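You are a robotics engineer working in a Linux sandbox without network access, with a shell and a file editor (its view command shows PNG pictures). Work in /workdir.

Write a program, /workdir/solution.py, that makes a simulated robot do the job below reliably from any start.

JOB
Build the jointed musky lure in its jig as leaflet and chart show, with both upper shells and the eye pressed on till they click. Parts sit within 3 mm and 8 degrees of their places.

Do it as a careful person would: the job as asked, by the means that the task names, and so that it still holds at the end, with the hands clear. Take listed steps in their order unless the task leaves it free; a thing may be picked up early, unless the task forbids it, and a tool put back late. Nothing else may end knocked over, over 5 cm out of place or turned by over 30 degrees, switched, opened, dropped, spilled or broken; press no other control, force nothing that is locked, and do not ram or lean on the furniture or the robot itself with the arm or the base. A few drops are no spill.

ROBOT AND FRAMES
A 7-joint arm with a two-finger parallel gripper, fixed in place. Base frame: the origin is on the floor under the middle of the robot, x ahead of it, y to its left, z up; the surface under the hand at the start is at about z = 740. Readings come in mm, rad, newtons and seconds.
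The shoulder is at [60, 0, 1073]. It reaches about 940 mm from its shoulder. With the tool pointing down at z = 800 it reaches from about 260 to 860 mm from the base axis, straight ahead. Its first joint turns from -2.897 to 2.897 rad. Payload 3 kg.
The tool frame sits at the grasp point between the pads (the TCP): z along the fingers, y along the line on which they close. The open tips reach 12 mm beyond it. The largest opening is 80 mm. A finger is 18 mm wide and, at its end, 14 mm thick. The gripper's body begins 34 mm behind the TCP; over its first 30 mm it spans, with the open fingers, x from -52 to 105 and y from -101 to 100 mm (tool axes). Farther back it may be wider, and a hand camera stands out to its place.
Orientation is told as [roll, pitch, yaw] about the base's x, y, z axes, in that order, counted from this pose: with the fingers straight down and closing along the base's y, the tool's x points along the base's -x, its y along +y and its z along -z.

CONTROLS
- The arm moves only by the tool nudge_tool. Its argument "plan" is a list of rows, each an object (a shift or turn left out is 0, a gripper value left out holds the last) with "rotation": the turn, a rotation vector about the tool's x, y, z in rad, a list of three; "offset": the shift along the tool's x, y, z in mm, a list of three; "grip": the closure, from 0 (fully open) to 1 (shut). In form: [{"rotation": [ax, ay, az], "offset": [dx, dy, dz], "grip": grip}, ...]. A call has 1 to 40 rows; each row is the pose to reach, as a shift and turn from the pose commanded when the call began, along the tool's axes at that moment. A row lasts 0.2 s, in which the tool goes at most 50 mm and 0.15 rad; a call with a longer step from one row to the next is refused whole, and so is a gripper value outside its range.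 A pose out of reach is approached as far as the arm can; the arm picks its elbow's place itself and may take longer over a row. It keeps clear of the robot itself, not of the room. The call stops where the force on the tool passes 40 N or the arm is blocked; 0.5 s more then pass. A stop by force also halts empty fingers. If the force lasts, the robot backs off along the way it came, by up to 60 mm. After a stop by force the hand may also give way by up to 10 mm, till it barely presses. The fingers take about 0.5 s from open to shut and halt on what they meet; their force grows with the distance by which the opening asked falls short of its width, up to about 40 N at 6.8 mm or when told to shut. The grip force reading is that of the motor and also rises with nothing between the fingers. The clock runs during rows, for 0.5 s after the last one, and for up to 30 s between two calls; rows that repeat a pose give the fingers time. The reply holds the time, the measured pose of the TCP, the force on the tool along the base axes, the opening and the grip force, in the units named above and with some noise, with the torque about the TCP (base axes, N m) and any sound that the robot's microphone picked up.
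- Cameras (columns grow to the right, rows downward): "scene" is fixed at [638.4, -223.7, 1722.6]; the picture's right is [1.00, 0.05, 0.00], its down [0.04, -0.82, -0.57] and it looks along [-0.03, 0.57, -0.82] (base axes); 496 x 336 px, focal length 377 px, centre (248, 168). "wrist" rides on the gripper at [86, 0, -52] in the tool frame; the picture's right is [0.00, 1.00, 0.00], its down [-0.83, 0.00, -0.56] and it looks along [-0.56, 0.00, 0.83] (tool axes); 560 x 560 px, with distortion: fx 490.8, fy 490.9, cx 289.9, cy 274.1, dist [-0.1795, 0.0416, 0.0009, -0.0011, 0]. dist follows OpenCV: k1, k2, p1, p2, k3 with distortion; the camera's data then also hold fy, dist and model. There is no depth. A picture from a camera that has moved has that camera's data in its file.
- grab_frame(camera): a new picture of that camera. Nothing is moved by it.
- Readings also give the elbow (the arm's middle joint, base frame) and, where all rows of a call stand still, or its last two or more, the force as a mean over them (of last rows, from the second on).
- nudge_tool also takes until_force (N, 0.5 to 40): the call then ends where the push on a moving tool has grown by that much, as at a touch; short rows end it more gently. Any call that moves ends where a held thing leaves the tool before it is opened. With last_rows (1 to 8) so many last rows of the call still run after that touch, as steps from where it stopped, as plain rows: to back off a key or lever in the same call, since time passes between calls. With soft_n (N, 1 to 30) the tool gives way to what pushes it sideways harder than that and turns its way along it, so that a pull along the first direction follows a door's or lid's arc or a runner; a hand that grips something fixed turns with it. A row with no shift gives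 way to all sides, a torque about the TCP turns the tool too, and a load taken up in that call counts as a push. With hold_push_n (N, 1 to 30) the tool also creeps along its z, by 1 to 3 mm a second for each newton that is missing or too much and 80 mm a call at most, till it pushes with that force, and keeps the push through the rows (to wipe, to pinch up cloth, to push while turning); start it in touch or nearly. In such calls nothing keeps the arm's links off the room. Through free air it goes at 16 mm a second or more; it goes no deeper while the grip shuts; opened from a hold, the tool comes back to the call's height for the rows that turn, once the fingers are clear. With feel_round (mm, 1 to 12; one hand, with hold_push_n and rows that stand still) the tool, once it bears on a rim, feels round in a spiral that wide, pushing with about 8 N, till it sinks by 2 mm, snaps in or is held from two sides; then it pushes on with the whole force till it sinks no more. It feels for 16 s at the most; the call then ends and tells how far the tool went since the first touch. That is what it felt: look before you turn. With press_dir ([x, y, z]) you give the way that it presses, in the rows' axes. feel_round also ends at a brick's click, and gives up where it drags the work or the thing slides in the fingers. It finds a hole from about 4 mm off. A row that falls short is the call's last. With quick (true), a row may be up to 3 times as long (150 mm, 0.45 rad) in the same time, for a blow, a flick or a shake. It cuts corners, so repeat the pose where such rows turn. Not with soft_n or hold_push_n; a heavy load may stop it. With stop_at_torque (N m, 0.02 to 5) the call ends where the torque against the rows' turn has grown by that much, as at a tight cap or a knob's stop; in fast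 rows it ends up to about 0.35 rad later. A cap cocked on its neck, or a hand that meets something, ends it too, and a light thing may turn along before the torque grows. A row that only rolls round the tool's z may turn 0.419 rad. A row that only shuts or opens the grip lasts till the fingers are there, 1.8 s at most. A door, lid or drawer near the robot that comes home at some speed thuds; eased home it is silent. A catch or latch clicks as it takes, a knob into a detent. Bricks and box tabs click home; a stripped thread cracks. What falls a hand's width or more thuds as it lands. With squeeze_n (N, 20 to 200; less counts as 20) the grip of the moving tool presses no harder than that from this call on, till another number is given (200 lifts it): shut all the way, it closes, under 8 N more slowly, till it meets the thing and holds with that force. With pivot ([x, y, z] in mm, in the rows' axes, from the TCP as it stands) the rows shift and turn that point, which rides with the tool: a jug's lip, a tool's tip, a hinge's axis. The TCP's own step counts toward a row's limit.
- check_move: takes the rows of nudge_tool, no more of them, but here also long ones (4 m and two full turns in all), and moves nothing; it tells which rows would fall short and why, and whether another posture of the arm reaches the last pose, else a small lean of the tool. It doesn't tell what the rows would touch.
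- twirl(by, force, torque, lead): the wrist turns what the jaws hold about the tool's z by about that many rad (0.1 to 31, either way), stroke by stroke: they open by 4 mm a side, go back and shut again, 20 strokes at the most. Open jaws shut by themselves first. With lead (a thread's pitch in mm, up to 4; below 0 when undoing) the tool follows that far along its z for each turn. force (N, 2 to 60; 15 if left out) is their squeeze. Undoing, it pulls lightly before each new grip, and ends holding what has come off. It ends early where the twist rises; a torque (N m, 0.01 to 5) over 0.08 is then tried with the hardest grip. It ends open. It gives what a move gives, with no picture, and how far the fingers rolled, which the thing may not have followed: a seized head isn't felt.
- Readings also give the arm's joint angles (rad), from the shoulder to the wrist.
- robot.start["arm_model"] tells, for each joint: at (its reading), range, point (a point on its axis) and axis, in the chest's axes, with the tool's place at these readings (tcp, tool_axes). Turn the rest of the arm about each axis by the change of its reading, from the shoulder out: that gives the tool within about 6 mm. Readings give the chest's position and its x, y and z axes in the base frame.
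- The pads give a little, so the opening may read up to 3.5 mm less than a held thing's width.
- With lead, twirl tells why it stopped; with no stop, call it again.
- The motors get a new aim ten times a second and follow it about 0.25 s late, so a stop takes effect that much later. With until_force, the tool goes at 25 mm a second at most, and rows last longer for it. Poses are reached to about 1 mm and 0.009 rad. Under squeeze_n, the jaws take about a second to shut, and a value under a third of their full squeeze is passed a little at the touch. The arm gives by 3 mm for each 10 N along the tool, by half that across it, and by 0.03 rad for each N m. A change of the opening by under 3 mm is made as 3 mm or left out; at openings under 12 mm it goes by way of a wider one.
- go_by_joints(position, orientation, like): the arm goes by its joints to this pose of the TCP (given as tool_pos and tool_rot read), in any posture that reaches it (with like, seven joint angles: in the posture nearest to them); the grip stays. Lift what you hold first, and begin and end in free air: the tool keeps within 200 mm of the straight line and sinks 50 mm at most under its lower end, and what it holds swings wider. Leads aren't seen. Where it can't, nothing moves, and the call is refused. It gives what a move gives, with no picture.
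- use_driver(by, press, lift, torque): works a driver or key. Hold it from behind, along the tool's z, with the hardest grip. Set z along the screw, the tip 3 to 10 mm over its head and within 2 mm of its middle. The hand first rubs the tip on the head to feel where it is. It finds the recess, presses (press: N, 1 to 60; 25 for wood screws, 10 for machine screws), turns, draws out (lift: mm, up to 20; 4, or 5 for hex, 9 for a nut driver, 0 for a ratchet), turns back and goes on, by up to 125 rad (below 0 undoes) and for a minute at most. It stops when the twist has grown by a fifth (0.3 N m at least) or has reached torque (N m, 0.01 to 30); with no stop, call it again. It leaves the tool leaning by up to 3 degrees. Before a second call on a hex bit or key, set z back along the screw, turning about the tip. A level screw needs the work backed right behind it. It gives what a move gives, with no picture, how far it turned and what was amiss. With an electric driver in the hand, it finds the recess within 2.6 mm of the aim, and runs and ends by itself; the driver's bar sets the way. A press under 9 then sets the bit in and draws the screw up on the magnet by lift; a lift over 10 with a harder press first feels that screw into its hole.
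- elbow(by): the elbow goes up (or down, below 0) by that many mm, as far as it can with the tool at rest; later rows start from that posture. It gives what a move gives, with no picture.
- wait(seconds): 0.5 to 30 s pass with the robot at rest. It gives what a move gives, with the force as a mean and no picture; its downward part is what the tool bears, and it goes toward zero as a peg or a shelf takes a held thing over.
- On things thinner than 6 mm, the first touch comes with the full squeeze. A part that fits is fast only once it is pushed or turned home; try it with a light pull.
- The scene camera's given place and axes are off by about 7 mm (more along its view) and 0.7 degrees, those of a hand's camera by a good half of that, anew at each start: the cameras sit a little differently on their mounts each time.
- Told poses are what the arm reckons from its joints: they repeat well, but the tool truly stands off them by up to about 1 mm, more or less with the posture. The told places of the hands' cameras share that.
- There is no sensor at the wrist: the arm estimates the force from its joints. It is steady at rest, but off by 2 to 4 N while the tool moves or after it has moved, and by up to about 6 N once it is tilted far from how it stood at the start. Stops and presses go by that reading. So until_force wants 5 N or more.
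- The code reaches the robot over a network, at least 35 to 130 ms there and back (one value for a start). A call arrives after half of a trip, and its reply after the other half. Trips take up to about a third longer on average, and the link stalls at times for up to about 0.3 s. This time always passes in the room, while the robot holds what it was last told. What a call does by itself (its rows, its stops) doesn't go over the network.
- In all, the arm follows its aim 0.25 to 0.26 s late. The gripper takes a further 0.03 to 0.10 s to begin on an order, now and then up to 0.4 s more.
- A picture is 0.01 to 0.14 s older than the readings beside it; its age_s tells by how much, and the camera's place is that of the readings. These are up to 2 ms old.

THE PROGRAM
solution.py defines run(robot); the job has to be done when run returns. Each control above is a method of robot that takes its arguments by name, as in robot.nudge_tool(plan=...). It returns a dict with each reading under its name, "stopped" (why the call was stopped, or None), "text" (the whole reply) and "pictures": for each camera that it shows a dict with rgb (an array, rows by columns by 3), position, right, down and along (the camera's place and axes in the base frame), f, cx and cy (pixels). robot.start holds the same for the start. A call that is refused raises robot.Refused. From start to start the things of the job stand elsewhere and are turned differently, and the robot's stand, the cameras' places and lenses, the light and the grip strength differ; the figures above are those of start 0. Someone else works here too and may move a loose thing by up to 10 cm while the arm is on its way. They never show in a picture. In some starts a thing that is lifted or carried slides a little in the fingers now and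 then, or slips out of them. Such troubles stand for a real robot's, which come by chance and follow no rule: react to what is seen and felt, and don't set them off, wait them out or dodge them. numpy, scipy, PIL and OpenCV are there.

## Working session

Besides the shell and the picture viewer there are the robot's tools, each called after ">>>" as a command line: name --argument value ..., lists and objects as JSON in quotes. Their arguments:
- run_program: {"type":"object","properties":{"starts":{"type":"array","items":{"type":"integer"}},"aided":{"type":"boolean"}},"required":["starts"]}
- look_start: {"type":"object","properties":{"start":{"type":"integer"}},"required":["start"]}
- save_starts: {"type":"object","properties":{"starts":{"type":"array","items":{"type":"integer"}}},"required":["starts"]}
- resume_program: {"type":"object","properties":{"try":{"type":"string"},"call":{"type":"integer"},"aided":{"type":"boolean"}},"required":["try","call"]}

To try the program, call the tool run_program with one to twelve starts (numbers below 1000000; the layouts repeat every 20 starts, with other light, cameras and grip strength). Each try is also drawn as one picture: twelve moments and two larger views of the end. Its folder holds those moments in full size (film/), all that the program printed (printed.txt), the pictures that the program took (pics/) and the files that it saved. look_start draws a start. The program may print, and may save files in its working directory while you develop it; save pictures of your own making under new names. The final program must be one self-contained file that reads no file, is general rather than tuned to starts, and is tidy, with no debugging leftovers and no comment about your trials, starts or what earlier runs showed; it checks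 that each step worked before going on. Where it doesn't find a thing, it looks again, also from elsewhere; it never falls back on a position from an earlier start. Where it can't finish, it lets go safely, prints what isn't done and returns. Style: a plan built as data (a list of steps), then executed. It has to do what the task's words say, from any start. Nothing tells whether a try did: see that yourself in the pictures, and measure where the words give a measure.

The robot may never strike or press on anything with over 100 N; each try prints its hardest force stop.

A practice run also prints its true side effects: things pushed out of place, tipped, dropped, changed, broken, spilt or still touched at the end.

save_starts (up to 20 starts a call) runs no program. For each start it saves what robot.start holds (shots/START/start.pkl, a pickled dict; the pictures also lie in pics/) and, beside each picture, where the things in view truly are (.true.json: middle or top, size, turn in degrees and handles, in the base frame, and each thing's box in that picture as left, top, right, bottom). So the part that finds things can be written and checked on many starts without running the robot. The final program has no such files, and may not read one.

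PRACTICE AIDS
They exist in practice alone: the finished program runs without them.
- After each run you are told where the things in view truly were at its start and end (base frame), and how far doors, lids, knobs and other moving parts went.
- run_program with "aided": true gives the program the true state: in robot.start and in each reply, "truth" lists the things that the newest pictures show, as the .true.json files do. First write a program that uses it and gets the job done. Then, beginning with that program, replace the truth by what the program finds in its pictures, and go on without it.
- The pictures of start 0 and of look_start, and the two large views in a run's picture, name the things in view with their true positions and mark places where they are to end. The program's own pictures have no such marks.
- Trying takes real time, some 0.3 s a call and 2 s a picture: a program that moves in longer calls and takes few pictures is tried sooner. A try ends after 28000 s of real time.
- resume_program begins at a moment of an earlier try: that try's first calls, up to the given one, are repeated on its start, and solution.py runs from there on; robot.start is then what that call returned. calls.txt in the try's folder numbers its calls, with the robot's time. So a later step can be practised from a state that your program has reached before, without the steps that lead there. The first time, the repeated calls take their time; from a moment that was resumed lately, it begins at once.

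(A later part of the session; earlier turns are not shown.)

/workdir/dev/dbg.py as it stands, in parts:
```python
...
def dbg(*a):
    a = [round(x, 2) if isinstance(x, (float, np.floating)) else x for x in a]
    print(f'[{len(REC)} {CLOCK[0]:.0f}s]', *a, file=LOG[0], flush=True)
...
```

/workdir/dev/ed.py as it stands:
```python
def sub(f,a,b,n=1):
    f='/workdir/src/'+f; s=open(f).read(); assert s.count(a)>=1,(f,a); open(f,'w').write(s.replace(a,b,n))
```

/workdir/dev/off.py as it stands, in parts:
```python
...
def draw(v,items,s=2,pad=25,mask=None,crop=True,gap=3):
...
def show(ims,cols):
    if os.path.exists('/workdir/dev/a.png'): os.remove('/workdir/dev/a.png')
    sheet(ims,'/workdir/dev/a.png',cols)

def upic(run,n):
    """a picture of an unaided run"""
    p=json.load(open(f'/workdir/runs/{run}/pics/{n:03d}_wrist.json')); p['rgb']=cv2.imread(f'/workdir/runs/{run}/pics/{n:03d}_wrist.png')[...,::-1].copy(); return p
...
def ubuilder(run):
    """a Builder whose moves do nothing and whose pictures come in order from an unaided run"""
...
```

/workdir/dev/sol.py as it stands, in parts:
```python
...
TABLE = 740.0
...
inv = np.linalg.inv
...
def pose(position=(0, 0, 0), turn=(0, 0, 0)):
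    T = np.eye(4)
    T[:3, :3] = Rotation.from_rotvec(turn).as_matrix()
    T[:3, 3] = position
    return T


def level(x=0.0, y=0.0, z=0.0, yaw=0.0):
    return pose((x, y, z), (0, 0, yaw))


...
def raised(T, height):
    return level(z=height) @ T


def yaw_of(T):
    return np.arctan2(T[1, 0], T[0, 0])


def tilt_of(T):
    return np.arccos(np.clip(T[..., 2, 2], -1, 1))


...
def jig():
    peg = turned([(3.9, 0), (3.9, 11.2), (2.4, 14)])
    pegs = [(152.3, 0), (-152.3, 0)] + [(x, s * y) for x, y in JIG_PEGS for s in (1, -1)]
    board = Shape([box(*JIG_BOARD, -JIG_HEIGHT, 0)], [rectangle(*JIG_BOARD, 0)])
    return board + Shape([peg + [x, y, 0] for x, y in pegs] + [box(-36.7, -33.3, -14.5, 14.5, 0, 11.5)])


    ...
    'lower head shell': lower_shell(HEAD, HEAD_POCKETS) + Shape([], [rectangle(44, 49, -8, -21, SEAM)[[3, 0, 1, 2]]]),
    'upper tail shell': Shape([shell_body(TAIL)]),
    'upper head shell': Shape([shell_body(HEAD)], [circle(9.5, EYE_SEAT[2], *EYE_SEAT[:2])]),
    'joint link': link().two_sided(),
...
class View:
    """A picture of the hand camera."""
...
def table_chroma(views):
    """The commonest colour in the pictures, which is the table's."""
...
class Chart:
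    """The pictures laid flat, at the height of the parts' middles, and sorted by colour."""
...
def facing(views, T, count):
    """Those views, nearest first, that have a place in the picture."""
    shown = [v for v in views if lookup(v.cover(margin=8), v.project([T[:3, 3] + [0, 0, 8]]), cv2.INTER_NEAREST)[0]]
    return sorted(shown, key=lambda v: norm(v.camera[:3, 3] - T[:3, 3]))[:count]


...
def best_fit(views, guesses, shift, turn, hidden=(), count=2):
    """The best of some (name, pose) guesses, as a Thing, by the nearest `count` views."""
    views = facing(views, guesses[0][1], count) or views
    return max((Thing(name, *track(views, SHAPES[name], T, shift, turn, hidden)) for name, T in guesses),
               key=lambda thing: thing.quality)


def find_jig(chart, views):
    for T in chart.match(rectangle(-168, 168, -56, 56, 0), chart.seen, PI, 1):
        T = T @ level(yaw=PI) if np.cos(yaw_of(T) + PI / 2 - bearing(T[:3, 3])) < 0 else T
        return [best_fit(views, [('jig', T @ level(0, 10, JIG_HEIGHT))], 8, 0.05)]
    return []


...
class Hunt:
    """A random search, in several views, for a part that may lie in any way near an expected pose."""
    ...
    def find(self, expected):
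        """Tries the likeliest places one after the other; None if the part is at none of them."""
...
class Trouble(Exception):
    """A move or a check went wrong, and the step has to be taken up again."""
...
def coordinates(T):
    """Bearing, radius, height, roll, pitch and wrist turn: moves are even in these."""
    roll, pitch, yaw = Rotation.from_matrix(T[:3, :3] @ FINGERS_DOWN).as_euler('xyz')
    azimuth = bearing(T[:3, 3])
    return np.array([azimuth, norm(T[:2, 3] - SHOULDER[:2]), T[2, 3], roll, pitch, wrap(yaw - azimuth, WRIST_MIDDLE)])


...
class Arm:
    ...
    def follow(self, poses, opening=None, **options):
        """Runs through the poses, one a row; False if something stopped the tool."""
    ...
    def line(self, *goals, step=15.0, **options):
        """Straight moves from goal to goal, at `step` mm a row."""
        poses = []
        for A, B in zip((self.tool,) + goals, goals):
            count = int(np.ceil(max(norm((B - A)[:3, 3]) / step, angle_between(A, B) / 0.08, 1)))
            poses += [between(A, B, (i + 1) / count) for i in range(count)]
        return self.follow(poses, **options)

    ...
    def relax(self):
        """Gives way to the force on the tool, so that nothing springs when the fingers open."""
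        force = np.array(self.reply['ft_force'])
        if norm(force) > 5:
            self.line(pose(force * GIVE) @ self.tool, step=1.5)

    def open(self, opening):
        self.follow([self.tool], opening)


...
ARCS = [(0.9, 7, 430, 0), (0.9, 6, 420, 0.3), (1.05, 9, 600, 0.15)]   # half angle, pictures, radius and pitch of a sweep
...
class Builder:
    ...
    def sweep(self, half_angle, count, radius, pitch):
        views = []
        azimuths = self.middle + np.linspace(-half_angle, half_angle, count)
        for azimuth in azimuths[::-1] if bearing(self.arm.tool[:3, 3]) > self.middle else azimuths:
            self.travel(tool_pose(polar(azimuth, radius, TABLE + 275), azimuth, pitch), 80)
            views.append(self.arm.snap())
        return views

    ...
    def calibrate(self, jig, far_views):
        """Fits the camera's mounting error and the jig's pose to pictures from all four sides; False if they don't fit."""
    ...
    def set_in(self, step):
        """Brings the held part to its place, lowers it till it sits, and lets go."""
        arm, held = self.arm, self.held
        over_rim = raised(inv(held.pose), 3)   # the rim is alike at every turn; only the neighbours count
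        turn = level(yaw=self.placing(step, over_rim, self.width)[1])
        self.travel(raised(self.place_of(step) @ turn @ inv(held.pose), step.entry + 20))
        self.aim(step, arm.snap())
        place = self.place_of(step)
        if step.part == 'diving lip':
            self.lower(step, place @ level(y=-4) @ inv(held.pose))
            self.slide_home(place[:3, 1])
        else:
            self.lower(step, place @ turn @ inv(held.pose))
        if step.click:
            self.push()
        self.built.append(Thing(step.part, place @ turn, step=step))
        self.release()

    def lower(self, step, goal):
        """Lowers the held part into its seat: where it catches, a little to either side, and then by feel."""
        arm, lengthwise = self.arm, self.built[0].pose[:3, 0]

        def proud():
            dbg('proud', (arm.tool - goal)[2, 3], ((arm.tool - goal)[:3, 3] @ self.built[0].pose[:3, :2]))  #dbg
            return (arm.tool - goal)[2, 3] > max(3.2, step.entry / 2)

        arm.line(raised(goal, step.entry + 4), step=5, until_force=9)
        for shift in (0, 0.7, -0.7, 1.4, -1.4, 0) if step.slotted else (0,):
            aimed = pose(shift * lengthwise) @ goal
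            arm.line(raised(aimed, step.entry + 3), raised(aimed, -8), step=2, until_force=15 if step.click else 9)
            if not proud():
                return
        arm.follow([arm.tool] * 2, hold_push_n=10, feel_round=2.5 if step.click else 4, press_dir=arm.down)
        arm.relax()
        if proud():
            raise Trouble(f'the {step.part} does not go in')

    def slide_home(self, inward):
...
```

```bash
cd /workdir; cp -r src dev/src_036; cd dev; python3 - <<'EOF'
from ed import sub
sub('6_job.py','''            self.lower(step, place @ level(y=-4) @ inv(held.pose))
''','''            self.gauge_lip(place @ level(y=-15) @ inv(held.pose))
            self.lower(step, place @ level(-0.3, -4) @ inv(held.pose))
''')
sub('6_job.py','''        arm.follow([arm.tool] * 2, hold_push_n=10, feel_round=2.5 if step.click else 4, press_dir=arm.down)
        arm.relax()
        if proud():
            raise Trouble(f'the {step.part} does not go in')
''','''        if step.part != 'diving lip':   # feeling round would wedge it in its slot
            arm.follow([arm.tool] * 2, hold_push_n=10, feel_round=2.5 if step.click else 4, press_dir=arm.down)
            arm.relax()
        if proud():
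            raise Trouble(f'the {step.part} does not go in')

    def gauge_lip(self, standing_on_jig):
        """Stands the held lip on the jig beside its slot, which levels it and tells whether it has slid in the fingers."""
        arm = self.arm
        arm.line(raised(standing_on_jig, 28), step=8)
        arm.line(raised(standing_on_jig, -4), step=3, until_force=7)
        dbg('gauge', (arm.tool - standing_on_jig)[2, 3])  #dbg
        if (arm.tool - standing_on_jig)[2, 3] > 4.5:
            raise Trouble('the diving lip has slid in the fingers')
        arm.line(raised(standing_on_jig, 17), step=6)
''')
EOF
cat ../runs/0{2,3}*/log.txt | grep "\] refit lower" | awk '{print $7}' | sort -n | awk '{a[NR]=$1} END{print NR, a[1],a[10],a[20],a[25],a[30],a[50],a[100],a[int(NR/2)]}'; grep "\] refit lower" ../runs/0{2,3}*/log.txt | awk '$7<0.55' | grep -v 036_start3018 | cut -c1-170 | head
cat > t79.py <<'EOF'
from off import *
import sol
run='035_start3018'
b=ubuilder(run); views=b.sweep(*ARCS[0]); b.colour=table_chroma(views)
b.built=find_jig(Chart(views,b.colour),views); jig=b.built[0]; b.calibrate(jig,facing(views,jig.pose,3))
pickle.dump((b.arm.rig.correction,jig.pose,b.colour),open('c3018.pkl','wb')); print(b.arm.rig.correction[:3,3],jig.quality)
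V=lambda n,w=80: View(upic(run,n),b.arm.rig,w)
head=best_fit([V(312)],[('upper head shell',level(694,209,TABLE,np.radians(-43)))],8,.1); print(head.pose[:2,3],head.quality)
ims=[]
for ns,c,exp in (((296,298,300,302),305,level(762,232,TABLE,-1)),((314,316,318,321),324,level(781,184,TABLE,-1)),((329,331,333,335),338,level(781,184,TABLE,-1))):
    vs=[V(n) for n in ns]; t=Hunt(vs,'upper tail shell',b.colour,[jig,head]).find(exp)
    v=V(c,56); s=best_fit([v],[(t.name,t.pose)],3,0)
    print(t.pose[:3,3],np.degrees(tilt_of(t.pose)),np.degrees(yaw_of(t.pose)),t.quality,'close',s.quality,(s.pose-t.pose)[:3,3],np.degrees(coordinates(v.tool)[3:]))
    ims+=[cv2.resize(draw(vs[0],[(t.shape,t.pose)],s=2),(400,400)),cv2.resize(draw(v,[(t.shape,s.pose)],s=2),(400,400))]
show(ims[::2]+ims[1::2],3)
EOF
python3 t79.py
```

```text
1370 0.08 0.1 0.65 0.68 0.69 0.72 0.74 0.82
[ 2.53 -3.03 -4.09] 0.8804806722905933
[694.77 205.89] 0.7310429345783345
[780.27 185.5  758.  ] 179.99999829245272 -68.90488981861101 0.674774852137673 close 0.6536840557695037 [ 0.64 -1.52  0.  ] [  0.04 -25.87 -88.99]
[780.41 185.04 758.  ] 180.0 -68.46447593877375 0.6878498951951113 close 0.8085058383802151 [-0.68  1.53  0.  ] [  0.04 -33.85 101.22]
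[780.34 185.05 758.  ] 180.0 -68.40272879128112 0.6591343227783953 close 0.7676209799823042 [-0.64  1.44  0.  ] [ -0.2  -33.62 101.65]
```

View /workdir/dev/a.png

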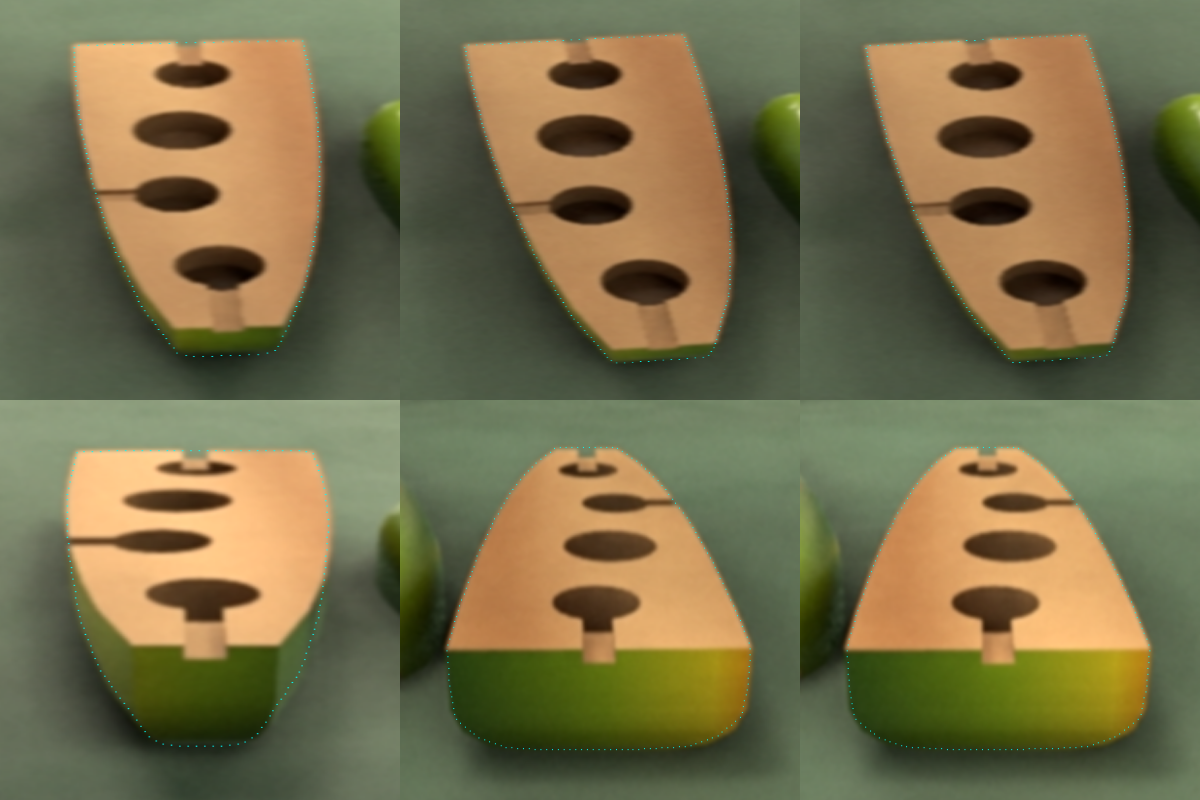

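```bash
cd /workdir; wc -l src/*.py; ls runs | tail -30
```

```text
    77 src/0_base.py
   153 src/1_shapes.py
   228 src/2_fit.py
   278 src/3_find.py
   178 src/3_trace.py
   161 src/4_arm.py
   290 src/5_room.py
   695 src/6_job.py
  2060 total
033_start125
033_start126
033_start127
033_start128
033_start129
033_start130
033_start2000
034_start3000
034_start3001
034_start3002
034_start3003
034_start3004
034_start3005
034_start3006
034_start3007
034_start3008
034_start3009
034_start3010
034_start3011
035_start3012
035_start3013
035_start3014
035_start3015
035_start3016
035_start3017
035_start3018
035_start3019
036_start3004
036_start3013
036_start3018
```

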